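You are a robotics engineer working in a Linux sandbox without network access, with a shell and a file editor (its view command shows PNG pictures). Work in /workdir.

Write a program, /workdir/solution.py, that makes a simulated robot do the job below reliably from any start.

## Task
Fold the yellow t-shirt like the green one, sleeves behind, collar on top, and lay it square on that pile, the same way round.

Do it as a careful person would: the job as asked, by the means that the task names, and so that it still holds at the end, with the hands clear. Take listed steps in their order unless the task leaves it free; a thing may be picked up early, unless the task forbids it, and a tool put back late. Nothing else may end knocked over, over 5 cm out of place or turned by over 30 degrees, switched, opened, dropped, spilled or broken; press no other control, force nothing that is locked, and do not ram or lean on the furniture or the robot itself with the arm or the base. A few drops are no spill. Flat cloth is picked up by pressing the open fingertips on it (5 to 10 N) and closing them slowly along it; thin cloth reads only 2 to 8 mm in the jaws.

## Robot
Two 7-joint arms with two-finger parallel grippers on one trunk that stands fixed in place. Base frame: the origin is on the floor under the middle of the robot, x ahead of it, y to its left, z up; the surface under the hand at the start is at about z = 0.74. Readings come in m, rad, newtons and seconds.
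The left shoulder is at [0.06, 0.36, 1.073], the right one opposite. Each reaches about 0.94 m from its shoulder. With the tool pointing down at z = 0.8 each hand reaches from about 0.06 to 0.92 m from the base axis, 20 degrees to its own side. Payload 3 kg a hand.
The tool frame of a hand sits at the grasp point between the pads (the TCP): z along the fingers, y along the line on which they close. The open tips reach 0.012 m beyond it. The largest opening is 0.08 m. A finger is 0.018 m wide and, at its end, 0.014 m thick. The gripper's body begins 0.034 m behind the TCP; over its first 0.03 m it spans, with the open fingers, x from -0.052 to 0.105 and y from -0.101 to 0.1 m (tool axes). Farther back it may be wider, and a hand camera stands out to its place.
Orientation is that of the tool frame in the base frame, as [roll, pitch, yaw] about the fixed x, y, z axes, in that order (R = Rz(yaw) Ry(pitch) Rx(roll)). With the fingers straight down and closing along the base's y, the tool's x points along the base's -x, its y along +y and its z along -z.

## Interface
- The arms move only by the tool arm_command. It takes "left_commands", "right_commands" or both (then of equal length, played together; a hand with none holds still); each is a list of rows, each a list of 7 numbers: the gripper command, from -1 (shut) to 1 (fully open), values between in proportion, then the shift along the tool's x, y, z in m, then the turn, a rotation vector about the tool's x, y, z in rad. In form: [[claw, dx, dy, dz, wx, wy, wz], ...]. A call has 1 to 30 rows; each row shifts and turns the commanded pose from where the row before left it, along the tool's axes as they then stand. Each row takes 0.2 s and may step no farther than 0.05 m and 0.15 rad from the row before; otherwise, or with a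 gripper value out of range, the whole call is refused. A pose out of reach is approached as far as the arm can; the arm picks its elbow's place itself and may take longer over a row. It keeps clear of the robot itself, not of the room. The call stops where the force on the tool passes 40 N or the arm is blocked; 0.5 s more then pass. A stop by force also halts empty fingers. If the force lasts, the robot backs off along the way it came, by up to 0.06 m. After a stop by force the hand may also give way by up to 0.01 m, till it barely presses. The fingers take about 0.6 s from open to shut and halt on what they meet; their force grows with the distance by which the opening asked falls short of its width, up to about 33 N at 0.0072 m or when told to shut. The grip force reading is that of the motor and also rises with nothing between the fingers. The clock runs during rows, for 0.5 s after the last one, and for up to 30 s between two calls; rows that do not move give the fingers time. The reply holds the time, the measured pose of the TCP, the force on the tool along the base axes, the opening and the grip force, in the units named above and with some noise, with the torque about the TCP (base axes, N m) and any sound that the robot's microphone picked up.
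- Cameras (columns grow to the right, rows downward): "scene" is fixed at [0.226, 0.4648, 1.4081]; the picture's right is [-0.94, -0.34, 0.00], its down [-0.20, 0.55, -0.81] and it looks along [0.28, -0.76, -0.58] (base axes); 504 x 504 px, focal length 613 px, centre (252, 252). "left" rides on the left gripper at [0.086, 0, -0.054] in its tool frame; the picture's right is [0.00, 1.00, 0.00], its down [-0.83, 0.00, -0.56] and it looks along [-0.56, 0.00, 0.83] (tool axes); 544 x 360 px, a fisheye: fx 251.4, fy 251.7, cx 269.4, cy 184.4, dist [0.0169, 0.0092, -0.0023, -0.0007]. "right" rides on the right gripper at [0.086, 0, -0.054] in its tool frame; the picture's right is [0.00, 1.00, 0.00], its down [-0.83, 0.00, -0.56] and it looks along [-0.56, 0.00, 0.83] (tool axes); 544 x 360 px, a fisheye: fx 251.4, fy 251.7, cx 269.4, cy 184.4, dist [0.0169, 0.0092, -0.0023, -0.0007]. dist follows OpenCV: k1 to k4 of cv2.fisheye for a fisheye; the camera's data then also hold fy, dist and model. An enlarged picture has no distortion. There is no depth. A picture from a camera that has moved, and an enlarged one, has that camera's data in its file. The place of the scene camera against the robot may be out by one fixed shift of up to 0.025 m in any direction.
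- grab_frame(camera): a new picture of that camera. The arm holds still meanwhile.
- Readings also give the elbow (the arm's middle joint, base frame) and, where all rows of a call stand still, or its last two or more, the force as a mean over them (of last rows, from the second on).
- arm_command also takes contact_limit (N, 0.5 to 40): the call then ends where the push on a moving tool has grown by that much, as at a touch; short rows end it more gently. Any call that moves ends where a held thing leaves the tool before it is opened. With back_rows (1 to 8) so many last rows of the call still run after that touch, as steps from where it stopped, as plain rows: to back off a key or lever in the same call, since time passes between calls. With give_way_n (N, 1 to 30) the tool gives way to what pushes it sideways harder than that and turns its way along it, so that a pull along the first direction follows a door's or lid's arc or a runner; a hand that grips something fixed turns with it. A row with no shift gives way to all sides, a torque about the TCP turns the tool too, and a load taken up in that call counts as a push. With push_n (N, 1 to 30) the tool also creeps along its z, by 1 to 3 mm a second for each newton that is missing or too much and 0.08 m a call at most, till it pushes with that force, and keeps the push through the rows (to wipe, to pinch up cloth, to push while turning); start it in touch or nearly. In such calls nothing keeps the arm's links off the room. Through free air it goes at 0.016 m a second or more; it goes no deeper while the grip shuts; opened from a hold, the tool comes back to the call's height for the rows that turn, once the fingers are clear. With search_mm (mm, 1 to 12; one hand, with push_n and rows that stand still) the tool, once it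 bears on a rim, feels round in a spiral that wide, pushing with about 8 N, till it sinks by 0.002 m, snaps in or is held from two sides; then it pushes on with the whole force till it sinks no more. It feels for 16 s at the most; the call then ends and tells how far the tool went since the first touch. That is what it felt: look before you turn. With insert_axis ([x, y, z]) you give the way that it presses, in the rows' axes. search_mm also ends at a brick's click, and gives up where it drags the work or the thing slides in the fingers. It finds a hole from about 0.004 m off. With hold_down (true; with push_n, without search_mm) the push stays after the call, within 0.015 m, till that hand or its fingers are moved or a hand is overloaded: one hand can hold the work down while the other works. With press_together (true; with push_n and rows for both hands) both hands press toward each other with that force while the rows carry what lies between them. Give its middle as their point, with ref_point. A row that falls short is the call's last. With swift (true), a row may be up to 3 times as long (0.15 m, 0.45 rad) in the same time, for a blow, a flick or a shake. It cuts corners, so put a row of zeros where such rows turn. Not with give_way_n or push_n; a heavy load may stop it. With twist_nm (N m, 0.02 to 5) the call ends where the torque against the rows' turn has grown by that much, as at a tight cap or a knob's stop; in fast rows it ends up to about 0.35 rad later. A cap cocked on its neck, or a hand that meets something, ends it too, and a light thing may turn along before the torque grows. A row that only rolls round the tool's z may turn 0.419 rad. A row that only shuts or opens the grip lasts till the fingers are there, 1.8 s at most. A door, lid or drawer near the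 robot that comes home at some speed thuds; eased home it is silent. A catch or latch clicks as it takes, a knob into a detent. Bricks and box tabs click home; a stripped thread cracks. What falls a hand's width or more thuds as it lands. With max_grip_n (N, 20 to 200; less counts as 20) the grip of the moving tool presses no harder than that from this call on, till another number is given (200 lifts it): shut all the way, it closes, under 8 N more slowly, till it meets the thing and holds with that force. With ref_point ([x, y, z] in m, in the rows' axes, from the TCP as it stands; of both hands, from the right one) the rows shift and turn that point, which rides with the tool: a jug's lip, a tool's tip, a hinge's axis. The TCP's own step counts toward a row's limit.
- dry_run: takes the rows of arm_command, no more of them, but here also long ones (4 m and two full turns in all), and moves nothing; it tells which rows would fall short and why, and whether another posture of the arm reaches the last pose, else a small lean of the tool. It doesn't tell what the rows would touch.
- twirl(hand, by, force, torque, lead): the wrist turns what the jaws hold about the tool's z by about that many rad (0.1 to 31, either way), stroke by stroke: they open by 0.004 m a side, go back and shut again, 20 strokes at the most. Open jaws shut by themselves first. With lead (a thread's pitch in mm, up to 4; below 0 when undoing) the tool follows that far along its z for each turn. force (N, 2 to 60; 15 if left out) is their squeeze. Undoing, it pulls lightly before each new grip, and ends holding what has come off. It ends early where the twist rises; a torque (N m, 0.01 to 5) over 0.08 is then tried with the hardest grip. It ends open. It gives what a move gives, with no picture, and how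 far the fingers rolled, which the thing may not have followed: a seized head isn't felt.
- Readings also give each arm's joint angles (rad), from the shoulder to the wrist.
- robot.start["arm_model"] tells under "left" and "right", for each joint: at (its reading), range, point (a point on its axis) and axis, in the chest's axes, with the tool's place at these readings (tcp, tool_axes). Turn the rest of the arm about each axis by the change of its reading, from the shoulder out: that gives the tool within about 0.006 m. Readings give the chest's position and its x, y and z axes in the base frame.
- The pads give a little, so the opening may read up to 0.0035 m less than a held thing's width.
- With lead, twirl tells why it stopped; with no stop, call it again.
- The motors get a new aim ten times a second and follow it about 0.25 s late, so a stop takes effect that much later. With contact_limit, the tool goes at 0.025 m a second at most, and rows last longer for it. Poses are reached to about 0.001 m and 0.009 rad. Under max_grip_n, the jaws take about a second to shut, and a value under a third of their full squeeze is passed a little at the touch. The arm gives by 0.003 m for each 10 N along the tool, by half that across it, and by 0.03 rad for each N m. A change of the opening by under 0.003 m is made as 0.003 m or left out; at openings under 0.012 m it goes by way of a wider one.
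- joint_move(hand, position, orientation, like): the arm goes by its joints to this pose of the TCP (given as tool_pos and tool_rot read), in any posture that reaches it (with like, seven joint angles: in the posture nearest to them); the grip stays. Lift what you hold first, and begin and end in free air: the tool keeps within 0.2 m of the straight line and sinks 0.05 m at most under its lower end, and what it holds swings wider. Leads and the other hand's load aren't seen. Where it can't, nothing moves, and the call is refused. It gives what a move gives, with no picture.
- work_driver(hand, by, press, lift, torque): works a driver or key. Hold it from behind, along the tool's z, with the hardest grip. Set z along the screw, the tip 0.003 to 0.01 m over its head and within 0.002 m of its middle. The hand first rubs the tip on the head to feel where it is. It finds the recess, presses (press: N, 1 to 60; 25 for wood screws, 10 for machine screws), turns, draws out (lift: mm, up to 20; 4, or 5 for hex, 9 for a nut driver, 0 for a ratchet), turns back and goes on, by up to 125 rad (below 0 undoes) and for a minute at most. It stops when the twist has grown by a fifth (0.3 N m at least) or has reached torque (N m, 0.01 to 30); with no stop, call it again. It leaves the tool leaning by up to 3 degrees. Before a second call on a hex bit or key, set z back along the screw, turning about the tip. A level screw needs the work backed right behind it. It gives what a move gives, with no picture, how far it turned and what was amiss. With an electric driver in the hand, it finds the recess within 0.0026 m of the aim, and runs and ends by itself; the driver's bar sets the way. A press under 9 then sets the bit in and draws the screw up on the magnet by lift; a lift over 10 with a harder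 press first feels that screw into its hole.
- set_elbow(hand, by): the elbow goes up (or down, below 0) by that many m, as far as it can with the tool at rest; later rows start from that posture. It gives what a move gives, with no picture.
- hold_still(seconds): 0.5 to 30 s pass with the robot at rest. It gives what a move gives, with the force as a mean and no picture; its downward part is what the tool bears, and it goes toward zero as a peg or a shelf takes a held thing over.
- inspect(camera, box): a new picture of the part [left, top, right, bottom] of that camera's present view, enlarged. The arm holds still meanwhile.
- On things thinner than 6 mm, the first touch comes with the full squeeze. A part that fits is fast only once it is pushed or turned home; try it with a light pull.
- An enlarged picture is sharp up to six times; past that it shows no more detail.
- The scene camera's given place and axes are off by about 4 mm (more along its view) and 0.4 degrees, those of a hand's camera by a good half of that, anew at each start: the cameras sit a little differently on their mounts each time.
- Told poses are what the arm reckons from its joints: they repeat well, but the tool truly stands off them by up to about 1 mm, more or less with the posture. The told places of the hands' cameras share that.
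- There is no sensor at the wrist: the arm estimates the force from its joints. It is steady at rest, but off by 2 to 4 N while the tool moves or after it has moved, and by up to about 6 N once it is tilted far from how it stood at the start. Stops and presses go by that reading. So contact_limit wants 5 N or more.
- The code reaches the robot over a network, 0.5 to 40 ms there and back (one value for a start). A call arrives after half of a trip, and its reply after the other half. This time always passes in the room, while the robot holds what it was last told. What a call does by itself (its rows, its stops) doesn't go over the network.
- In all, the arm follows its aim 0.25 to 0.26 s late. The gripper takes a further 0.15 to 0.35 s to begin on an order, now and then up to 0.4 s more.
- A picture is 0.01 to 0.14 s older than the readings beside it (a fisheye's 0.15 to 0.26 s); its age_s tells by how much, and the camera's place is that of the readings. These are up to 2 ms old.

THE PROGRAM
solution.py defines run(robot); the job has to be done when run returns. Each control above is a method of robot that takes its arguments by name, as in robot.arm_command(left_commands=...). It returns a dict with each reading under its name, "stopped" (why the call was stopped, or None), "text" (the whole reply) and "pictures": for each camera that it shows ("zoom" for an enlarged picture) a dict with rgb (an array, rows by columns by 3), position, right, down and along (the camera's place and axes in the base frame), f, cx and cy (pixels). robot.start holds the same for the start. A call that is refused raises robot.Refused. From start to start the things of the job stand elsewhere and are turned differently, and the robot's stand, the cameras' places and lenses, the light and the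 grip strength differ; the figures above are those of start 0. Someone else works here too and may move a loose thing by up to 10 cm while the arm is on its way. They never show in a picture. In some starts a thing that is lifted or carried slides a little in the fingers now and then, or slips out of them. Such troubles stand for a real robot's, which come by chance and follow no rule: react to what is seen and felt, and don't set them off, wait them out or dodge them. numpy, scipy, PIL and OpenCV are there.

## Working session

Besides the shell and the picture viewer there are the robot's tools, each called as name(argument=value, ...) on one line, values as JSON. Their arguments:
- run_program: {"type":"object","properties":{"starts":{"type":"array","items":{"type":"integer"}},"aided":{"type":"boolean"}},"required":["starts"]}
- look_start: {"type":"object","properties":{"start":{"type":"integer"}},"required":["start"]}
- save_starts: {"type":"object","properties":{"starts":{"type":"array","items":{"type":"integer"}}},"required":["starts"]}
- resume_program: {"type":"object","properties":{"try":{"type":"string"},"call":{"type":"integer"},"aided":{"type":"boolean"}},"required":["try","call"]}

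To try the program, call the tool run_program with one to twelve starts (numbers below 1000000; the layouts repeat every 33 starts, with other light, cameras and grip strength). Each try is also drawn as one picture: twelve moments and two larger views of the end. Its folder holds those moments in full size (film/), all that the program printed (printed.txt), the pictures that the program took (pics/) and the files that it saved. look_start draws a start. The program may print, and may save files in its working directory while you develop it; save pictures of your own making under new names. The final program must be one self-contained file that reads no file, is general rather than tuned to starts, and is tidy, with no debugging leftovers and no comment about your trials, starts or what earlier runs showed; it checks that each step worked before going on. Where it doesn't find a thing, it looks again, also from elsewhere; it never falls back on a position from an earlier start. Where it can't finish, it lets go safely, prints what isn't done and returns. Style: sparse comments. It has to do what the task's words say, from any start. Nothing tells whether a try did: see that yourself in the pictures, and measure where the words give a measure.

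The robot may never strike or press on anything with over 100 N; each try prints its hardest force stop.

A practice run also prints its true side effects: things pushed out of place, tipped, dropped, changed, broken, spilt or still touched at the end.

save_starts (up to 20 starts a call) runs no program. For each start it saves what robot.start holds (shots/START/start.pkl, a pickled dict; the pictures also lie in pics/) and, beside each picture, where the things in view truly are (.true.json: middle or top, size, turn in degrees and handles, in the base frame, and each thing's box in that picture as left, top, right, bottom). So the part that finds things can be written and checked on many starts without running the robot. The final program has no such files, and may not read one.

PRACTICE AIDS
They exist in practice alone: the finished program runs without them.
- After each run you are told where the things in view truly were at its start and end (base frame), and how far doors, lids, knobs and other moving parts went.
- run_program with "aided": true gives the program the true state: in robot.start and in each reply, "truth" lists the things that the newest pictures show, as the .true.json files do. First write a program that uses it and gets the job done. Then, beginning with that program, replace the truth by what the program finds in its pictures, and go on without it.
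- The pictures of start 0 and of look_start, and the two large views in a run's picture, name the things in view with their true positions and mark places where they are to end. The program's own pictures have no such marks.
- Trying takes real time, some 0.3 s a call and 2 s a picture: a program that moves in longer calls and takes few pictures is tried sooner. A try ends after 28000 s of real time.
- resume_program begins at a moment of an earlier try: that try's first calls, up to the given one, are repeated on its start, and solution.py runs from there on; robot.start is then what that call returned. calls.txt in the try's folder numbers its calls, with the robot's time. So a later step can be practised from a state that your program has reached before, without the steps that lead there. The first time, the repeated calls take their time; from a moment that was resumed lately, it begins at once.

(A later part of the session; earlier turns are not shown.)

```bash
cd /workdir; sed -n 1,520p dev/sol.py
```

```text
"""Folds the yellow t-shirt and lays it on the pile of folded ones.

The heap is strung out and spread, then shaken out by the shoulders and by the hem and laid face up.
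Both sides are tucked under. The pile is slid to where both hands reach it, the shirt is doubled
onto it, and the pile is slid back.
"""
import pickle, time  #D
import cv2
import numpy as np
from scipy import ndimage
from scipy.optimize import least_squares, minimize
from scipy.spatial.transform import Rotation as Rot

HANDS = ("left", "right")
SIDE = {"left": 1, "right": -1}
UP = np.array([0.0, 0.0, 1.0])
TABLE, PILE_TOP, CHEST = 0.74, 0.782, 1.073
PILE = np.array([0.1145, 0.0945])  # half length and half width
TIP = 0.012  # the fingertips beyond the TCP
CRAMP, STRETCH = 0.25, 0.70  # least and greatest distance of the wrist from the shoulder
BITE = 0.036  # opening of the fingers for a pinch
FOLD = 0.097  # the side folds from the shirt's middle line
DEPTH = 0.04  # the strip is taken this far below its top
TAUT = 0.018  # the hands part by this much to keep the shoulders taut
# Corners of the gripper's body in the tool frame.
BODY = np.array([[0.1, 0, -0.045], [-0.052, 0, -0.055], *[[a, b, -0.034] for a in (-0.025, 0.025) for b in (-0.1, 0.1)]])

# Half outline of the open shirt: distance from the neck toward the hem, and from the middle line.
HALF = np.array([[0.014, 0], [0.011, 0.03], [0, 0.053], [0.012, 0.065], [0.044, 0.137], [0.085, 0.2], [0.138, 0.243],
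                 [0.2, 0.2], [0.183, 0.163], [0.436, 0.159], [0.436, 0]])
PATTERN = np.vstack([HALF, HALF[-2:0:-1] * [1, -1]])
LENGTH, CUFF, HEM = HALF[-1, 0], HALF[6], HALF[-2]
TOP, BOTTOM, WHOLE = (0, 0.07), (0.3, 1), (0, 1)  # stretches of the outline

# Pairs of points that the hands take.
SHOULDERS = np.array([[0.06, 0.135], [0.06, -0.135]])
HEM_CORNERS = np.array([[0.423, 0.14], [0.423, -0.14]])
CREASE = np.array([[0.408, 0.09], [0.047, FOLD]])

# Grid of the top views.
RES, X0, X1, Y0, Y1 = 0.002, 0.1, 1.2, -0.7, 0.8
GRID = np.stack(np.meshgrid(np.arange(X1, X0, -RES), np.arange(Y1, Y0, -RES), indexing="ij"), -1)


CAP = 4800  #D
class Trouble(Exception):
    pass


def note(*a):  #D
    with open("log.txt", "a") as f:  #D
        print(*[np.round(v, 3).tolist() if isinstance(v, (float, np.floating, np.ndarray)) else v for v in a], file=f)  #D
#D
#D
# ---------------------------------------------------------------- geometry

def norm(v):
    return np.linalg.norm(v, axis=-1)


def unit(v):
    return np.asarray(v, float) / (norm(v) + 1e-12)


def perp(v):
    return np.array([-v[1], v[0]])


def heading(v):
    return np.arctan2(v[1], v[0])


def toward(angle):
    return np.array([np.cos(angle), np.sin(angle)])


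def wrap(angle):
    return (angle + np.pi) % (2 * np.pi) - np.pi


def turn(axis, angle):
    return cv2.Rodrigues(unit(axis) * angle)[0]


def rotvec(R, S):
    return Rot.from_matrix(R.T @ S).as_rotvec()


class Frame:
    def __init__(self, origin, angle):
        self.origin, self.angle, self.axis = np.asarray(origin, float), wrap(angle), toward(angle)
        self.axes = np.array([self.axis, perp(self.axis)])

    def out(self, q):
        return self.origin + np.asarray(q, float) @ self.axes

    def into(self, p):
        return (np.asarray(p, float) - self.origin) @ self.axes.T


def corners(pile):
    return pile.out(PILE * [[1, 1], [1, -1], [-1, -1], [-1, 1]])


def off_pile(pile, p):
    return norm(np.maximum(np.abs(pile.into(p)) - PILE, 0))


# ---------------------------------------------------------------- the arms

def down(yaw=0.0, tilt=0.0):
    """Fingers down; yaw 0 has the camera on the robot's side; a tilt above 0 raises the camera."""
    return turn(UP, yaw) @ np.diag([-1.0, 1.0, -1.0]) @ turn([0, 1, 0], tilt)


def outward(h):
    return down(-SIDE[h] * np.pi / 2)


def claw_of(width):
    return width / 0.04 - 1


def shoulder(h):
    return np.array([0.06, 0.36 * SIDE[h], CHEST])


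def span(h, p, R):
    """Distance from the shoulder to the wrist."""
    z = R[:, 2]
    arm = np.asarray(p, float) - 0.207 * z - shoulder(h)
    fore = unit(arm) - 0.35 * UP
    return norm(arm - 0.088 * unit(fore - z * (fore @ z)))


def lean(h, p, R):
    """R, with the fingers leant away from the shoulder or toward it as far as the reach requires."""
    reach = span(h, p, R)
    if CRAMP < reach < STRETCH:
        return R
    axis = np.cross(p - shoulder(h), UP)
    lo, hi = 0.0, 0.9 + np.clip(1.3 * (p[2] - 0.85), 0, 0.6) if reach > CRAMP else -0.8
    for _ in range(8):
        mid = (lo + hi) / 2
        lo, hi = (lo, mid) if CRAMP < span(h, p, turn(axis, mid) @ R) < STRETCH else (mid, hi)
    return turn(axis, hi) @ R


def pair(centre, z, facing, gap, roll=0.0, tilts=(-0.2, -0.2), claw=None):
    """Both hands side by side; a roll above 0 points the fingertips back."""
    across = perp(toward(facing))
    return {h: ([*(centre + SIDE[h] * gap / 2 * across), z], turn([*across, 0], roll) @ down(facing - SIDE[h] * np.pi / 2, tilt), claw)
            for h, tilt in zip(HANDS, tilts)}


def stance(P):
    """Middle, facing and gap of the hands at P[0] (left) and P[1] (right)."""
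    return P.mean(0), heading(perp(P[1] - P[0])), norm(P[0] - P[1])


def burden(P, reach):
    """How hard it is for the hands to stand at P[..., 0, :] (left) and P[..., 1, :] (right)."""
    across = P[..., 0, :] - P[..., 1, :]
    cost = 2 * (0.15 - across[..., 1] / norm(across)).clip(0) + (0.36 - P[..., 0].min(-1)).clip(0)
    for k, h in enumerate(HANDS):
        arm, other = P[..., k, :] - shoulder(h)[:2], P[..., 1 - k, :] - shoulder(h)[:2]
        d = norm(arm)
        room = norm(other - arm * ((other * arm).sum(-1) / d ** 2).clip(0, 1)[..., None])
        cost = cost + 0.5 * (d - reach + 0.12).clip(0) + 10 * (d - reach).clip(0) + 3 * (0.38 - d).clip(0) + (0.18 - room).clip(0)
    return cost


class Arm:
    """The kinematics of the right arm, which works beside the wall."""

    def __init__(self, model):
        self.model = model
        self.lo, self.hi = np.transpose(model["range"])

    def chain(self, q):
        """The points and axes of the joints, and the tool's position and rotation."""
        R, t, points, axes = np.eye(3), CHEST * UP, [], []
        for axis, p, angle in zip(self.model["axis"], np.array(self.model["point"]), q - np.array(self.model["at"])):
            points.append(R @ p + t)
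            axes.append(R @ axis)
            S = turn(axis, angle)
            R, t = R @ S, t + R @ (p - S @ p)
        return np.array(points), np.array(axes), R @ self.model["tcp"] + t, R @ np.transpose(self.model["tool_axes"])

    def jacobian(self, q):
        points, axes, t, T = self.chain(q)
        return np.c_[np.cross(axes, t - points), axes].T, t, T

    def step(self, q, p, R):
        """The posture at this pose that the least motion of the joints leads to."""
        for share in (1 / 3, 1 / 2, 1):
            J, t, T = self.jacobian(q)
            q = q + share * J.T @ np.linalg.solve(J @ J.T + 1e-4 * np.eye(6), np.r_[p - t, T @ rotvec(T, R)])
        return q

    def sweep(self, q, poses):
        """The least y of elbow and wrist at each of these poses in turn."""
        least = []
        for p, R, *_ in poses:
            q = self.step(q, p, R)
            points, axes, _, _ = self.chain(q)
            least.append(min(points[3, 1] - 0.06 * abs(axes[3, 1]) - 0.06, points[5, 1] - 0.085 * axes[5, 1] - 0.047))
        return np.array(least)

    def swivels(self, q, way):
        """Postures that keep the tool's pose, with the elbow farther and farther round."""
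        pose, last = self.chain(q)[2:], way * np.eye(7)[0]
        for k in range(1, 25):
            free = np.linalg.svd(self.jacobian(q)[0])[2][-1]
            last = free * np.sign(free @ last)
            q = self.step(q + 0.14 * last, *pose)
            if (q < self.lo + 0.1).any() or (q > self.hi - 0.1).any():
                return
            if k % 3 == 0:
                yield q

    def solve(self, p, R, near, elbow=None):
        """The posture near `near` with the elbow at that y, or else with the first joint straight."""
        def error(q):
            points, _, t, T = self.chain(q)
            return np.r_[10 * (t - p), 2 * rotvec(T, R), q[0] if elbow is None else points[3, 1] - elbow, 0.02 * (q - near)]
        return least_squares(error, near, bounds=(self.lo + 0.1, self.hi - 0.1)).x


class Rig:
    def __init__(self, robot):
        self.robot, self.now = robot, robot.start
        self.arm, self.wall = Arm(robot.start["arm_model"]["right"]), -1.0
        self.claw = {h: min(claw_of(self.width(h)), 1.0) for h in HANDS}
        self.claw = {h: c if c > -0.6 else -1.0 for h, c in self.claw.items()}  #D
        self.aim = {h: self.rot(h) for h in HANDS}
        self.n, self.t0 = 0, time.time()  #D

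    def pos(self, h):
        return np.array(self.now[h + "_tool_pos"], float)

    def rot(self, h):
        return Rot.from_euler("xyz", self.now[h + "_tool_rot"]).as_matrix()

    def width(self, h):
        return self.now[h + "_width"]

    def holds(self, h):
        return self.claw[h] == -1 and self.width(h) > 0.0008

    def ask(self, name, **kw):
        try:
            return getattr(self.robot, name)(**kw)
        except self.robot.Refused as why:
            raise Trouble(f"{name} was refused: {why}")

    def call(self, name, **kw):
        if time.time() - self.t0 > CAP:  #D
            raise SystemExit("time cap")  #D
        self.now = self.ask(name, **kw)
        self.worst = min(getattr(self, "worst", 0), self.clearance())  #D
        return self.now["stopped"]

    def clearance(self):  #D
        model, q = self.robot.start["arm_model"]["right"], np.array(self.now["right_joint angles"])  #D
        R, t, P, A = np.eye(3), CHEST * UP, [], []  #D
        for axis, p, angle in zip(model["axis"], np.array(model["point"]), q - np.array(model["at"])):  #D
            P.append(R @ p + t); A.append(R @ axis); S = turn(axis, angle); R, t = R @ S, t + R @ (p - S @ p)  #D
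        return min(P[3][1] - 0.06 * abs(A[3][1]) - 0.06, (P[5] - 0.085 * A[5])[1] - 0.047)  #D
#D
    def log(self, tag=""):  #D
        r = self.now  #D
        s = f"{tag} t={r['clock']:.1f}/{time.time()-self.t0:.0f}"  #D
        for h in HANDS:  #D
            s += f" | {h[0]} {np.round(self.pos(h),3)} F{r[h+'_force']} w{r[h+'_width']}"  #D
        note(s, "el", round(r["right_elbow"][1], 2), "arm", round(getattr(self, "worst", 0), 3))  #D
        self.worst = 0  #D
#D
    def keep(self, pic, tag, r):  #D
        self.n += 1  #D
        state = {k: v for k, v in self.now.items() if k not in ("pictures", "text", "truth", "arm_model")}  #D
        pickle.dump(dict(pic, truth=r.get("truth"), state=state), open(f"v{self.n:03d}_{tag}.pkl", "wb"))  #D
#D
    def plan(self, legs, speed, spin):
        """A leg is {hand: (position, rotation, claw)}, where None keeps a value, with its own "speed" or "rows"."""
        hands = [h for h in HANDS if any(h in leg for leg in legs)]
        at = {h: (self.pos(h), self.aim[h], self.claw[h]) for h in hands}
        path = [{h: (self.pos(h), self.rot(h), self.claw[h]) for h in hands}]
        for leg in legs:
            goal, n = {}, leg.get("rows", 1)
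            for h in hands:
                p, R, c = (a if b is None else b for a, b in zip(at[h], (*leg.get(h, ()), None, None, None)))
                goal[h] = np.asarray(p, float), R, c
                n = max(n, norm(p - at[h][0]) / (0.2 * leg.get("speed", speed)), norm(rotvec(at[h][1], R)) / (0.2 * spin))
            for s in np.linspace(0, 1, int(np.ceil(n)) + 1)[1:]:
                row, last = {}, path[-1]
                for h in hands:
                    (p, R, _), (q, S, c) = at[h], goal[h]
                    p = p + s * (q - p)
                    R = lean(h, p, R @ Rot.from_rotvec(s * rotvec(R, S)).as_matrix())
                    row[h] = p + UP * max(TABLE + 0.003 - (p + BODY @ R.T)[:, 2].min(), 0), R, c
                w = {h: rotvec(last[h][1], row[h][1]) for h in hands}
                for k in np.linspace(0, 1, int(max(map(norm, w.values())) / (0.22 * spin)) + 2)[1:]:
                    path.append({h: (last[h][0] + k * (row[h][0] - last[h][0]),
                                     last[h][1] @ Rot.from_rotvec(k * w[h]).as_matrix(), row[h][2]) for h in hands})
            at = goal
        return path[1:], at

    def rows(self, path):
        path = [{h: (self.pos(h), self.rot(h)) for h in path[0]}] + path
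        return {h + "_commands": [[float(v) for v in (b[h][2], *a[h][1].T @ (b[h][0] - a[h][0]), *rotvec(a[h][1], b[h][1]))]
                                  for a, b in zip(path, path[1:])] for h in path[0]}

    def possible(self, *legs):
        path = [{h: (np.array(p), lean(h, np.array(p), R), 0) for h, (p, R, *_) in leg.items()} for leg in legs]
        text = self.ask("dry_run", **self.rows(path))["text"]
        if "short" in text: note("   impossible", text[:200].replace("\n", " / "))  #D
        return "short" not in text

    def room(self, path, q=None):
        """The right arm's distance from the wall, where it stands and along the path."""
        q = np.array(self.now["right_joint angles"]) if q is None else q
        return self.arm.sweep(q, [(self.pos("right"), self.rot("right"))] + [row["right"] for row in path]) - self.wall

    def swivel(self, path):
        """Turns the right elbow round its resting hand, as little as keeps it off the wall on this path."""
        room = self.room(path)
        best, steps = min(room.min(), 0.04), []
        for way in (1, -1):
            postures = list(self.arm.swivels(np.array(self.now["right_joint angles"]), way))
            for k, posture in enumerate(postures, 1):
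                then = self.room(path, posture)
                if then[0] < min(room[0], 0.03) - 0.01:
                    break
                if min(then.min(), 0.04) - 0.005 * k > best:
                    best, steps = min(then.min(), 0.04) - 0.005 * k, postures[:k]
        p, R = self.pos("right"), self.rot("right")
        for posture in steps[::-2][::-1]:
            self.by_joints(p, R, posture)
        note("   swivel", room.min(), len(steps), self.room(path).min(), self.now["right_joint angles"])  #D

    def spare_wall(self, path):
        """Readies the right arm for this path; returns how many of its rows may follow."""
        n = len(path)
        if self.pos("right")[2] > 0.85:
            for limit in (0.03, 0.02, 0.01):
                if self.room(path).min() < limit:
                    self.swivel(path)
        elif self.room(path).min() < 0.03:
            n = next((i for i, row in enumerate(path, 1) if row["right"][0][2] > 0.86), n)
        room = self.room(path[:n])
        if room.min() < min(0.005, room[0] - 0.005):
            raise Trouble("the right arm would meet the wall")
        return n

    def route(self, *legs, speed=0.24, spin=1.3, slack=0.015, **options):
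        path, end = self.plan(legs, speed, spin)
        while path:
            n = self.spare_wall(path[:30]) if "right" in end else 30
            rows, goal, path = self.rows(path[:n]), path[:n][-1], path[n:]
            text = self.ask("dry_run", **rows)["text"]
            if "short" in text: note("   dry", text[:200].replace("\n", " / "))  #D
            if "other arm" in text:
                raise Trouble("the arms would meet")
            swift = any(norm(r[1:4]) > 0.0495 or norm(r[4:]) > 0.149 for v in rows.values() for r in v)
            stopped = self.call("arm_command", **rows, swift=swift, **options)
            self.claw.update({h: goal[h][2] for h in end})
            if stopped or max(norm(self.pos(h) - goal[h][0]) for h in end) > slack:
                note("   !!", [np.round(goal[h][0], 3) for h in end], [l[:200] for l in self.now["text"].split("\n") if not l.startswith(("left_", "right_", "chest", "clock", "left joints", "right joints"))])  #D
                self.log("trouble")  #D
                self.aim.update({h: self.rot(h) for h in end})
                raise Trouble(stopped or "a pose was out of reach")
        self.aim.update({h: end[h][1] for h in end})

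    def hurry(self, *legs):
        self.route(*legs, speed=0.45, spin=2.0, slack=0.03)

    def by_joints(self, p, R, posture):
        stopped = self.call("joint_move", hand="right", position=p.tolist(),
                            orientation=Rot.from_matrix(R).as_euler("xyz").tolist(), like=posture.tolist())
        if stopped:
            self.aim["right"] = self.rot("right")
            raise Trouble(stopped)

    def swing(self, p, R, near, elbow=None):
        """Takes the right arm there by its joints, to a posture that keeps off the wall."""
        p = np.asarray(p, float)
        S = lean("right", p, R)
        self.by_joints(p, S, self.arm.solve(p, S, near, elbow))
        self.aim["right"] = R
        note("   swing", self.now["right_joint angles"])  #D

    def tuck_right(self):
        self.swing([0.33, -0.30, 1.15], down(0.5), [0, -0.9, 0.2, 2.6, 0.2, 1.4, -0.5])

    def picture(self, h, box=None, tag=""):
        if box is None:
            r = self.ask("grab_frame", camera=h)  #D
            self.keep(r["pictures"][h], f"{tag}_{h[0]}", r)  #D
            return r["pictures"][h]  #D
            return self.ask("grab_frame", camera=h)["pictures"][h]
        r = self.ask("inspect", camera=h, box=[int(b) for b in box])  #D
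        self.keep(r["pictures"]["zoom"], f"{tag}_{h[0]}z", r)  #D
        return r["pictures"]["zoom"]  #D
        return self.ask("inspect", camera=h, box=[int(b) for b in box])["pictures"]["zoom"]

    def close_up(self, h, pic, points, tag=""):
        """An enlarged picture that takes in these points."""
        size = pic["rgb"].shape[1::-1]
        uv = project(pic, points).clip(0, size)
        lo, hi = np.maximum(uv.min(0) - 14, 0), np.minimum(uv.max(0) + 14, size)
        return self.picture(h, [*lo, *hi], tag) if (hi - lo).min() > 40 else pic


# ---------------------------------------------------------------- pictures

def project(pic, points):
    d = np.asarray(points, float) - pic["position"]
    x, y, z = d @ pic["right"], d @ pic["down"], d @ pic["along"]
    if pic.get("model") == "fisheye":
        r = np.hypot(x, y) + 1e-12
        t = np.arctan2(r, z)
        s = np.where(t < 1.05, t * np.polyval([*pic["dist"][::-1], 1], t * t) / r, 1e6)
    else:
        s = np.where(z > 1e-3, 1 / np.maximum(z, 1e-3), 1e6)
    return np.stack([pic["cx"] + pic["f"] * x * s, pic["cy"] + pic.get("fy", pic["f"]) * y * s], -1)


def at_height(xy, z):
    return np.concatenate([xy, np.full(np.shape(xy)[:-1] + (1,), z)], -1)


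def resample(pic, xy, z):
    uv = project(pic, at_height(xy, z)).clip(-9, 9999).astype(np.float32)
    return cv2.remap(pic["rgb"], uv[..., 0], uv[..., 1], cv2.INTER_LINEAR)


def to_px(p):
    return (np.array([X1, Y1]) - p)[..., ::-1] / RES


def biggest(m):
    n, labels, stats, _ = cv2.connectedComponentsWithStats(m.astype(np.uint8))
    return labels == 1 + np.argmax(stats[1:, 4]) if n > 1 else labels > 0


def opened(m, k):
    return cv2.morphologyEx(m.astype(np.uint8), cv2.MORPH_OPEN, np.ones((k, k), np.uint8)) > 0


def area(m):
    return m.sum() * RES ** 2


def outline(m):
    c = max(cv2.findContours(m.astype(np.uint8), cv2.RETR_EXTERNAL, cv2.CHAIN_APPROX_NONE)[0], key=len)[:, 0]
    return GRID[c[:, 1], c[:, 0]]


def colours(pic, z):
    """Masks on the top view at that height; the table's wood is the reference for the colour cast."""
    f = np.log(cv2.GaussianBlur(resample(pic, GRID, z).astype(np.float32), (0, 0), 0.8) + 2)
    gr, bl, lum = f[..., 1] - f[..., 0], f[..., 2] - f[..., :2].mean(-1), f[..., 1]
    woody = (gr > -0.4) & (gr < 0) & (bl > -0.62) & (bl < -0.15) & (lum > 3.5)
    if woody.sum() < 100:
        raise Trouble("the table is not in view")
    gr, bl = gr - np.median(gr[woody]), bl - np.median(bl[woody])
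    return dict(yellow=(bl < -0.36) & (gr > -0.27) & (gr < 0.1), green=(gr > 0.4) & (bl < 0.68), blueness=bl,
                wood=(np.abs(bl) < 0.25) & (np.abs(gr) < 0.12) & (lum > 2.5))


def cloth_mask(pics, z=TABLE + 0.006):
    seen = [colours(p, z) for p in pics]
    m = np.any([s["yellow"] for s in seen], 0) & ~np.any([opened(s["wood"], 2) for s in seen], 0)
    return ndimage.binary_fill_holes(biggest(opened(m, 3)))


def depth_map(m):
    """Distance from the outline, positive inside."""
    inside, outside = (cv2.distanceTransform(k.astype(np.uint8), cv2.DIST_L2, 5) for k in (m, ~m))
    return RES * np.where(m, inside - 0.5, 0.5 - outside)


def sample(image, p):
    uv = to_px(p)
    return ndimage.map_coordinates(image, [uv[..., 1], uv[..., 0]], order=1, mode="nearest")


def filled(polygon):
    return cv2.fillPoly(np.zeros(GRID.shape[:2], np.uint8), [np.round(16 * to_px(polygon)).astype(np.int32)], 1, shift=4) > 0


def rim(polygon, step=0.005):
    """Points along a polygon and their outward normals."""
    points, normals = [], []
    sign = -np.sign(cv2.contourArea(polygon.astype(np.float32), True))
    for a, b in zip(polygon, np.roll(polygon, -1, 0)):
        n = int(round(norm(b - a) / step))
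        points += [a + (b - a) * (k + 0.5) / n for k in range(n)]
        normals += [sign * perp(unit(b - a))] * n
    return np.array(points), np.array(normals)


def folded(*sides):
    """The pattern with these sides folded in."""
    return np.c_[PATTERN[:, 0], PATTERN[:, 1].clip(-FOLD if -1 in sides else -1, FOLD if 1 in sides else 1)]


def fit_pattern(m, part, near=None, pattern=PATTERN):
    """The pose in which that stretch of the pattern shares most outline with the mask, and how much."""
    depth, shape = depth_map(m), depth_map(filled(pattern + [0.4, 0]))
    points, normals = rim(pattern)
    kept = (points[:, 0] >= part[0]) & (points[:, 0] < part[1])
    points, normals = points[kept], normals[kept]
    cloth = GRID[::5, ::5][m[::5, ::5]]
    inside = GRID[::15, ::15][shape[::15, ::15] > 0.015] - [0.4, 0]
    inside = inside[(inside[:, 0] > part[0] - 0.08) & (inside[:, 0] < part[1] + 0.08) & (np.abs(inside[:, 1]) < 0.13)]

    def score(origins, angle, band):
        axes = Frame([0, 0], angle).axes
```

```bash
cd /workdir; sed -n 520,900p dev/sol.py
```

```text
        axes = Frame([0, 0], angle).axes
        inner, outer = (np.clip(sample(depth, origins[:, None] + (points + s * band * normals) @ axes) / band, -1, 1) for s in (-1, 1))
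        stray = np.clip(-sample(shape, (cloth - origins[:, None]) @ axes.T + [0.4, 0]) / 0.02, 0, 1)
        bare = np.clip(-sample(depth, origins[:, None] + inside @ axes) / 0.02, 0, 1)
        return (np.clip((inner - outer) / 2, 0, 1) ** 2).mean(1) - stray.mean(1) - bare.mean(1)

    C = outline(m)
    N = (np.roll(C, -4, 0) - np.roll(C, 4, 0))[::3]
    N = np.sign(cv2.contourArea(C.astype(np.float32), True)) * np.c_[N[:, 1], -N[:, 0]] / (norm(N)[:, None] + 1e-9)
    guesses = []
    for angle in np.radians(np.arange(0, 360, 5)) if near is None else near + np.radians(np.arange(-24, 25, 4)):
        axes = Frame([0, 0], angle).axes
        i, j = np.nonzero(N @ (normals @ axes).T > 0.94)
        votes = np.histogram2d(*(C[::3][i] - (points @ axes)[j]).T, bins=[np.arange(-0.3, 1.6, 0.01), np.arange(-1.1, 1.2, 0.01)])[0]
        votes = cv2.GaussianBlur(votes, (0, 0), 0.8)
        peaks = np.argwhere((votes == cv2.dilate(votes, np.ones((3, 3)))) & (votes >= 0.4 * votes.max()))
        origins = peaks[np.argsort(-votes[tuple(peaks.T)])[:8]] * 0.01 + [-0.295, -1.095]
        s = score(origins, angle, 0.012)
        guesses.append((s.max(), *origins[s.argmax()], angle))
    simplex = np.vstack([np.zeros(3), np.diag([0.008, 0.008, 0.04])])
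    best = min((minimize(lambda v: -score(v[None, :2], v[2], 0.008)[0], guess[1:], method="Nelder-Mead",
                         options=dict(initial_simplex=guess[1:] + simplex, xatol=1e-3, fatol=2e-3))
                for guess in sorted(guesses)[-8:]), key=lambda fit: fit.fun)
    return Frame(best.x[:2], best.x[2]), -best.fun


def misfit(m, polygon, margin=0.012):
    """Area of the polygon that the cloth leaves bare, and of cloth outside it."""
    depth = depth_map(filled(polygon))
    return area(~m & (depth > margin)), area(m & (depth < -margin))


def neckline(pics, F, z=TABLE + 0.005):
    """How far from the middle line the stitches of the deep front neckline lie, or None if they do not show."""
    r, a = np.meshgrid(np.arange(0.04, 0.088, 0.001), np.linspace(-1.1, 1.1, 120), indexing="ij")
    shifts = np.linspace(-0.028, 0.028, 15)
    scores = np.zeros(len(shifts))
    for pic in pics:
        for k, shift in enumerate(shifts):
            rgb = resample(pic, F.out(np.stack([0.012 + r * np.cos(a), shift + r * np.sin(a)], -1)), z)
            lum = ndimage.gaussian_filter1d(np.log(rgb[..., :2].mean(-1) + 4).reshape(len(r), -1, 4).mean(-1), 1.0, axis=0)
            dark = (np.minimum(lum[:-10], lum[10:]) - lum[5:-5]).clip(-0.03, 0.04)
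            total = dark[:, 0]
            for column in dark.T[1:]:
                total = column + np.maximum(total, ndimage.maximum_filter1d(total, 3) - 0.015)
            scores[k] = max(scores[k], total.max() / dark.shape[1])
    weight = (scores - scores.max() + 0.006).clip(0)
    note("   neck", scores.max(), weight @ shifts / weight.sum())  #D
    return weight @ shifts / weight.sum() if scores.max() > 0.025 else None


def rectangle(m):
    """The frame of the rectangle round the mask, along its longer side, and its size."""
    C = outline(m)
    centre, size, angle = cv2.minAreaRect((1000 * C).astype(np.float32))
    F = Frame(np.array(centre) / 1000, np.radians(angle + 90 * (size[1] > size[0])))
    Q, size = F.into(C), np.sort(size)[::-1] / 1000
    sides = [Q[(np.abs(Q[:, 0]) < 0.35 * size[0]) & (k * Q[:, 1] > 0.3 * size[1])] for k in (1, -1)]
    slope = np.mean([np.polyfit(*q.T, 1)[0] if len(q) > 20 else 0 for q in sides])
    return Frame(F.origin, F.angle + slope), size


def pile_frame(m):
    """The frame of a folded shirt, pointing to the end that has the notch of the collar."""
    F, size = rectangle(m)
    if np.abs(size / 2 - PILE).max() > 0.02:
        return None
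    s, t = F.into(GRID[m]).T
    notch = [(k * s)[np.abs(np.abs(t) - 0.05) < 0.012].max() - (k * s)[np.abs(t) < 0.012].max() for k in (1, -1)]
    note("   pile", F.origin, np.degrees(F.angle), size, "notch", np.array(notch))  #D
    F = Frame(F.origin, F.angle + np.pi * (notch[1] > notch[0]))
    return Frame(F.out([0.005, 0]), F.angle)


# ---------------------------------------------------------------- the workplace

class Site:
    """The table's near edge (x) and its edge by the wall (y), the other things on it, and the pile."""

    def __init__(self, g):
        for x, z in ((0.40, 1.22), (0.55, 1.25), (0.48, 1.1)):
            g.hurry({"left": ([x, 0.12, z + 0.03], down()), "right": ([x + 0.02, -0.26, z], down())})
            seen = [colours(g.picture(h, tag="site"), TABLE) for h in HANDS]
            yellow, wood, green = (np.any([s[k] for s in seen], 0) for k in ("yellow", "wood", "green"))
            shirt, pile = biggest(opened(yellow, 3)), biggest(opened(green, 5))
            if area(shirt) > 0.01 and area(pile) > 0.02:
                break
        else:
            raise Trouble("the shirt or the pile is not in view")
        x, y = GRID[:, 0, 0], GRID[0, :, 1]
        bare = opened(seen[0]["wood"] | shirt | pile, 3)
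        self.edge = x[biggest((bare[:, (y > -0.15) & (y < 0.35)].mean(1) > 0.6)[:, None])[:, 0]].min()
        share = (wood & (np.abs(seen[0]["blueness"]) < 0.15) | pile)[(x > self.edge + 0.02) & (x < self.edge + 0.5)].mean(0)
        self.wall = g.wall = y[biggest(((share > 0.4) | (y > GRID[pile][:, 1].mean()))[:, None])[:, 0]].min()
        other = opened(~seen[0]["wood"] & ~ndimage.binary_dilation(shirt, iterations=12), 4)
        other &= (GRID[..., 0] > self.edge + 0.03) & (GRID[..., 0] < min(self.edge + 0.55, 0.9)) & (GRID[..., 1] > 0.15)
        self.high = GRID[other][:, 1].min(initial=0.5)
        self.pile = Frame(GRID[seen[1]["green"] & pile].mean(0) if area(seen[1]["green"] & pile) > 0.02 else GRID[pile].mean(0), 0)
        self.shirt = GRID[shirt].mean(0)
        self.home = None  # where the pile stood, once it has been slid
        self.line = max(self.edge + 0.16, 0.48)
        note("site", self.edge, self.wall, self.high, self.pile.origin, self.shirt)  #D

    @property
    def low(self):
        return corners(self.pile)[:, 1].max() + 0.012

    def free(self, p, R, width):
        """Whether a hand at this pose is clear of the table, the pile and the wall."""
        finger = width / 2 + 0.035
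        hull = p + np.vstack([BODY, [[0, finger, -0.02], [0, -finger, -0.02]]]) @ R.T
        floor = np.where(off_pile(self.pile, hull[:, :2]) < 0.012, PILE_TOP, TABLE)
        return (hull[:, 2] > floor + 0.003).all() and hull[:, 1].min() > self.wall + 0.01


def over_pile(g, site, shift=(0, 0), z=1.12):
    """Takes the right hand above the pile and returns a close-up of it."""
    c = site.pile.origin + shift
    if g.pos("left")[1] < c[1] + 0.45 or g.pos("left")[2] < 1.0:
        g.hurry({"left": ([0.48, max(c[1] + 0.5, 0.25), 1.2], outward("left"), 1.0)})
    x = np.clip(c[0], 0.45, 0.68)
    g.swing([x, max(c[1] + 0.05, site.wall + 0.2), z], down(-1.5), [0, -0.2, 0.1, 2.1, 0.2, 1.2, 1.5])
    box = c + np.array([[a, b] for a in (-0.2, 0.2) for b in (-0.27, 0.2)])
    return g.close_up("right", g.picture("right", tag="pile"), at_height(box, TABLE), "pile")


def find_pile(g, site):
    for shift, z in (((0, 0), 1.12), ((0, 0.08), 1.25), ((0.1, 0.05), 1.25), ((-0.1, 0.05), 1.25)):
        pic = over_pile(g, site, shift, z)
        m = biggest(opened(colours(pic, PILE_TOP - 0.004)["green"], 5))
        pile = pile_frame(m) if m.any() else None
        if pile:
            site.pile = pile
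            step = np.gradient(np.median(colours(pic, TABLE)["blueness"][np.abs(GRID[:, 0, 0] - pile.origin[0]) < 0.1], 0))
            step[np.abs(GRID[0, :, 1] - site.wall) > 0.025] = 0
            if step.max() > 0.03 and pile.origin[1] < site.wall + 0.25:
                site.wall = g.wall = GRID[0, step.argmax(), 1]
            note("pile", pile.origin, np.degrees(pile.angle), "wall", site.wall, step.max(), [(t["centre"][:2], t["yaw"] + 90) for t in g.robot.grab_frame(camera="right").get("truth") or [] if "folded" in t["name"]])  #D
            return
    raise Trouble("the pile is not in view")


def view(g, site, tag=""):
    """Looks at the shirt with both hands; returns its mask and the close-ups."""
    x, y = site.shirt
    for x, y, z in ((x, y, 1.17), (x, y, 1.27), (0.55, -0.15, 1.27), (0.55, 0.2, 1.27)):
        y = np.clip(y, site.wall + 0.38, 0.25)
        g.hurry({h: ([np.clip(x, 0.48, 0.62), y + SIDE[h] * 0.17, z], outward(h), 1.0) for h in HANDS})
        pics = [g.picture(h, tag=tag) for h in HANDS]
        m = cloth_mask(pics)
        if area(m) > 0.012:
            pics = [g.close_up(h, pic, at_height(outline(m), TABLE), tag) for h, pic in zip(HANDS, pics)]
            m = cloth_mask(pics)
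            site.shirt = GRID[m].mean(0)
            g.log(tag)  #D
            return m, pics
    raise Trouble("the shirt is not in view")


# ---------------------------------------------------------------- handling cloth

def pinch_pose(site, h, p, across, prefer, width=BITE, floor=TABLE):
    """The tool rotation that closes most nearly along `across` at p, or None."""
    p = np.array([*p, floor + 0.016])
    azimuth = heading(p - shoulder(h))
    options = []
    for skew in (0, 0.35, -0.35, 0.7, -0.7, 1.2, -1.2):
        for yaw in heading(across) + skew + np.pi * np.arange(-2.5, 3):
            if -3.5 < SIDE[h] * (yaw - azimuth) < 1.7:
                options += [(3 * abs(skew) + abs(wrap(yaw - prefer)) + 2 * abs(tilt), yaw, tilt)
                            for tilt in (0, 0.12, -0.12, 0.24, -0.24, 0.36, -0.36, 0.48, 0.6)]
    for _, yaw, tilt in sorted(options):
        R = down(yaw, tilt)
        if CRAMP < span(h, p, R) < STRETCH - 0.003 and site.free(p, R, width):
            return R


def pinch(g, spots, width=BITE, top=TABLE + 0.002):
    """Presses the open fingers on {hand: (xy, rotation)} and shuts them; tells whether all hold cloth."""
    claw = claw_of(width)
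    g.hurry({h: ([*p, top + 0.12], R, claw) for h, (p, R) in spots.items()})
    g.route({h: ([*p, top + 0.05],) for h, (p, R) in spots.items()},
            {h: ([*p, top + TIP + 0.008 * abs(R[2, 0])],) for h, (p, R) in spots.items()} | {"rows": 3}, {"rows": 2}, slack=0.03)
    g.log("  near")  #D
    press = {} if all(4.5 < g.now[h + "_force"][2] < 10 for h in spots) else dict(push_n=6.0)
    rows = [[float(c), 0, 0, 0, 0, 0, 0] for c in np.linspace(claw, -1, 4)]
    g.call("arm_command", **{h + "_commands": rows for h in spots}, **press)
    g.claw.update({h: -1.0 for h in spots})
    g.log("  shut" + "*" * len(press))  #D
    if all(g.holds(h) for h in spots):
        return True
    release(g, spots)
    return False


def release(g, hands, shift=(0, 0)):
    opening = {h: (None, None, claw_of(0.025)) for h in hands} | {"rows": 3}
    g.route(opening, *[{h: (g.pos(h) + [*shift, rise],) for h in hands} for rise in (0.012, 0.08)], slack=0.04)


def line_spots(site, P):
    """Pinches at P[0] (left) and P[1] (right) that close across the line between them, or None."""
    spots = {h: (p, pinch_pose(site, h, p, perp(q - p), heading(q - p))) for h, p, q in zip(HANDS, P, P[::-1])}
    if P[:, 0].min() > site.edge + 0.012 and all(R is not None for _, R in spots.values()):
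        return spots


def lay_path(P, length):
    """The legs that lay what hangs from the hands, drawing it till they stand at P; it trails behind by `length`."""
    centre, facing, gap = stance(P)
    way = np.sign(length)

    def at(back, height, roll=0.0):
        return pair(centre - way * back * toward(facing), TABLE + 0.022 + height, facing, gap, way * roll, (0, 0))
    return [at(abs(length) + 0.045, abs(length) + 0.012), at(0.09, 0.06), at(0.03, 0.008, 0.2), at(0.01, 0, 0.3)]


def shake_and_lay(g, site, P, length, shakes=2):
    """Hangs the shirt from both hands, shakes it out, lays it down and lets go."""
    path = lay_path(P, length)
    centre, facing, gap = stance(np.array([g.pos(h)[:2] for h in HANDS]))
    start, final, taut = stance(np.array([path[0][h][0][:2] for h in HANDS]))
    top, middle = TABLE + abs(length) + 0.05, np.array([np.clip(start[0], 0.5, 0.6), np.clip(start[1], site.low + 0.17, 0.2)])
    rise = [pair(centre + k * (middle - centre), z, facing + k * (final - facing), gap + k * (taut - gap), 0, (0, 0))
            for k, z in ((0.1, 0.86), (0.4, (0.86 + top) / 2), (0.7, top - 0.04), (1, top))]
    shake = [pair(middle + ahead * toward(final), top + up, final, taut - slack, 0, (0, 0)) | {"speed": 0.55}
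             for ahead, up, slack in ((0.04, -0.04, 0.06), (-0.03, 0.04, 0))]
    g.route(*rise, *shake * shakes, speed=0.3, spin=1.6, slack=0.04)
    g.log("  hung")  #D
    check_hold(g, HANDS)
    g.route(path[0], {"rows": 2}, *path[1:], slack=0.04)
    g.log("  laid")  #D
    site.shirt = P.mean(0) - length / 2 * toward(final)
    release(g, HANDS, 0.015 * np.sign(length) * toward(final))


def check_hold(g, hands):
    if not all(g.holds(h) for h in hands):
        raise Trouble("the cloth slipped out")


def let_go(g, site):
    """Lays whatever is held on the free part of the table and lifts the open hands."""
    held = [h for h in HANDS if g.holds(h)]
    shut = [h for h in HANDS if g.claw[h] == -1]
    steps = []
    if held and max(g.pos(h)[2] for h in held) > 0.85:
        mid = np.mean([g.pos(h) for h in held], 0)
        x, y, drop = site.line, (site.low + site.high) / 2, min(g.pos(h)[2] for h in shut) - 0.80
        legs = [{h: (g.pos(h) + [x + dx - mid[0], y - mid[1], dz],) for h in shut} for dx, dz in ((0.1, 0), (-0.08, -drop))]
        steps.append(lambda: g.route(*legs, slack=0.1))
        site.shirt = np.array([x, y])
    apart = 0.04 * unit(g.pos("left") - g.pos("right"))
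    steps += [lambda: g.route({h: (None, None, claw_of(0.04)) for h in HANDS} | {"rows": 3}),
              lambda: g.route({h: (g.pos(h) + 0.06 * UP,) for h in HANDS}, slack=0.1),
              lambda: g.route({h: (g.pos(h) + SIDE[h] * apart * (g.pos(h)[1] > site.wall + 0.25),) for h in HANDS}, slack=0.1)]
    steps += [lambda h=h: g.route({h: ([*g.pos(h)[:2], max(g.pos(h)[2], 0.9)],)}, {h: ([0.5, 0.22 * SIDE[h], 1.12],)}, slack=0.1)
              for h in HANDS * 2] + [g.tuck_right]
    for step in steps:
        try:
            step()
        except Trouble:
            pass


# ---------------------------------------------------------------- from the heap to an open shirt

def tip_spot(site, h, m, rank, inset):
    """Where and how to pinch the point of the outline that ranks highest among those in reach."""
    C, P = outline(m)[::2], GRID[m]
    for tip in C[np.argsort(-rank(C))]:
        way = unit(tip - P[norm(P - tip) < 0.045].mean(0))
        p = tip - inset * way
        floor = PILE_TOP if off_pile(site.pile, p) < 0.02 else TABLE
        if p[0] > site.edge + 0.015 and norm(p - shoulder(h)[:2]) < 0.89:
            R = pinch_pose(site, h, p, perp(way), -SIDE[h] * np.pi / 2, 0.042, floor)
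            if R is not None:
                return p, R, floor
    raise Trouble("the shirt is out of reach")


def take_tip(g, site, h, m, rank, inset=0.014, thick=0.003):
    p, R, floor = tip_spot(site, h, m, rank, inset)
    return pinch(g, {h: (p, R)}, 0.042, floor + thick)


def string_out(g, site):
    """Shakes out what the left hand holds and draws it along the table."""
    x, y0 = site.line, site.low + 0.06
    y1 = min(y0 + 0.55, site.high - 0.06)
    top, p = TABLE + 0.54, g.pos("left")
    shake = [{"left": ([x, y0 + 0.1, z],), "speed": 0.6} for z in (top - 0.11, top, top - 0.11, top)]
    g.route({"left": (p + 0.12 * UP,)}, {"left": ([x, y0 + 0.1, top], outward("left")), "speed": 0.35}, *shake,
            {"left": ([x, y0, top - 0.03],)}, spin=2.0, slack=0.04)
    check_hold(g, ["left"])
    g.route({"left": ([x, y1 - 0.04, 0.80],), "speed": 0.3},
            {"left": ([x, y1, 0.775],), "right": ([x - 0.03, y1 - 0.42, 1.13], outward("right")), "speed": 0.4}, spin=2.0)
    site.shirt = np.array([x, y1 - 0.2])


def trail(g, site):
    """The mask of the strung-out shirt and the distance of its points from the left hand."""
    pic = g.picture("right", tag="trail")
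    m = cloth_mask([pic])
    if area(m) < 0.008:
        raise Trouble("the shirt is not in view")
    hand = g.pos("left")[:2]
    return cloth_mask([g.close_up("right", pic, at_height(outline(m), TABLE), "trail")]), lambda P: norm(P - hand) * (P[:, 1] < hand[1])


def spread(g, site):
    """Lays out what both hands hold by its ends, drawing it away from the robot."""
    gap = norm(g.pos("left") - g.pos("right")) + 0.005
    x, y = np.clip(site.edge + 0.42, 0.74, 0.83), min((site.low + site.high) / 2, site.low + 0.32)
    shake_and_lay(g, site, np.array([[x, y + gap / 2], [x, y - gap / 2]]), 0.29)


def unfold(g, site, m, attempt):
    """What trails farthest behind a held point is a corner; two such corners lie across the shirt."""
    g.tuck_right()
    way = toward(2.1 * attempt - 0.1)
    if not take_tip(g, site, "left", m, lambda C: C @ way, 0.018, 0.013):
        return
    for k in range(4):
        string_out(g, site)
        m, distance = trail(g, site)
        note("length", distance(outline(m)).max())  #D
        if distance(outline(m)).max() > (0.43, 0.39, 0.36, 0.3)[k]:
            break
        release(g, ["left"])
        g.tuck_right()
        if not take_tip(g, site, "left", m, distance):
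            return
    for inset in (0.014, 0.026):
        if take_tip(g, site, "right", m, distance, inset):
            return spread(g, site)
        g.hurry({"right": ([site.line - 0.03, g.pos("left")[1] - 0.42, 1.13], outward("right"))})
        m, distance = trail(g, site)
    release(g, ["left"])


# ---------------------------------------------------------------- laying it flat

def cloth_end(m, F, q, way):
    """The point where the cloth ends, going from q along `way`, all in that frame."""
    steps = q + np.arange(0, 0.2, 0.001)[:, None] * way
    return steps[(sample(m.astype(float), F.out(steps)) > 0.5).argmin()]


def shoulder_spots(m, F, t):
    return np.array([cloth_end(m, F, [0.1, k * t], [-1, 0]) + [0.014, 0] for k in (1, -1)])


def hem_spots(m, F):
    Q, spots = F.into(GRID[m]), []
    for k in (1, -1):
        near = Q[np.argsort(norm(Q - HEM * [1, k]))[:1000]]
        spots.append(near[np.argmax(near @ [1, k])] - [0.013, 0.018 * k])
    return np.array(spots)


def plan_lay(g, site, grips, free, then):
    """Where to lay the shirt, held at one of these pairs of points, so that a pair of `then` can be pinched next."""
    origins = np.stack(np.meshgrid(np.arange(0.3, 0.95, 0.02), np.arange(-0.3, 0.5, 0.02)), -1).reshape(-1, 1, 2)
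    options = []
    for held in grips:
        trail = free - held[0, 0]
        for angle in np.radians(np.arange(0, 360, 10)):
            axes = Frame([0, 0], angle).axes
            start, end, cloth, *spots = (origins + q @ axes for q in (held + [1.1 * trail, 0], held, PATTERN, *then))
            cost = (burden(start, 0.87) + burden(end, 0.86) + 2 * burden(np.array(spots), 0.79).min(0)
                    + 10 * (site.edge + 0.05 - spots[0][..., 0].min(1)).clip(0) + 0.5 * (site.edge - cloth[..., 0].min(1)).clip(0)
                    + 5 * (site.low + 0.03 - cloth[..., 1].min(1)).clip(0) + 5 * (cloth[..., 1].max(1) - site.high + 0.03).clip(0))
            k = cost.argmin()
            options.append((cost[k], end[k], -trail * np.sign(held[0, 1]), angle, held))
    options.sort(key=lambda option: option[0])
    best = next((option for option in options[:8] if g.possible(*lay_path(*option[1:3]))), options[0])
    note("  plan", best[0], best[1], best[2], np.degrees(best[3]))  #D
    return best[1:]
```

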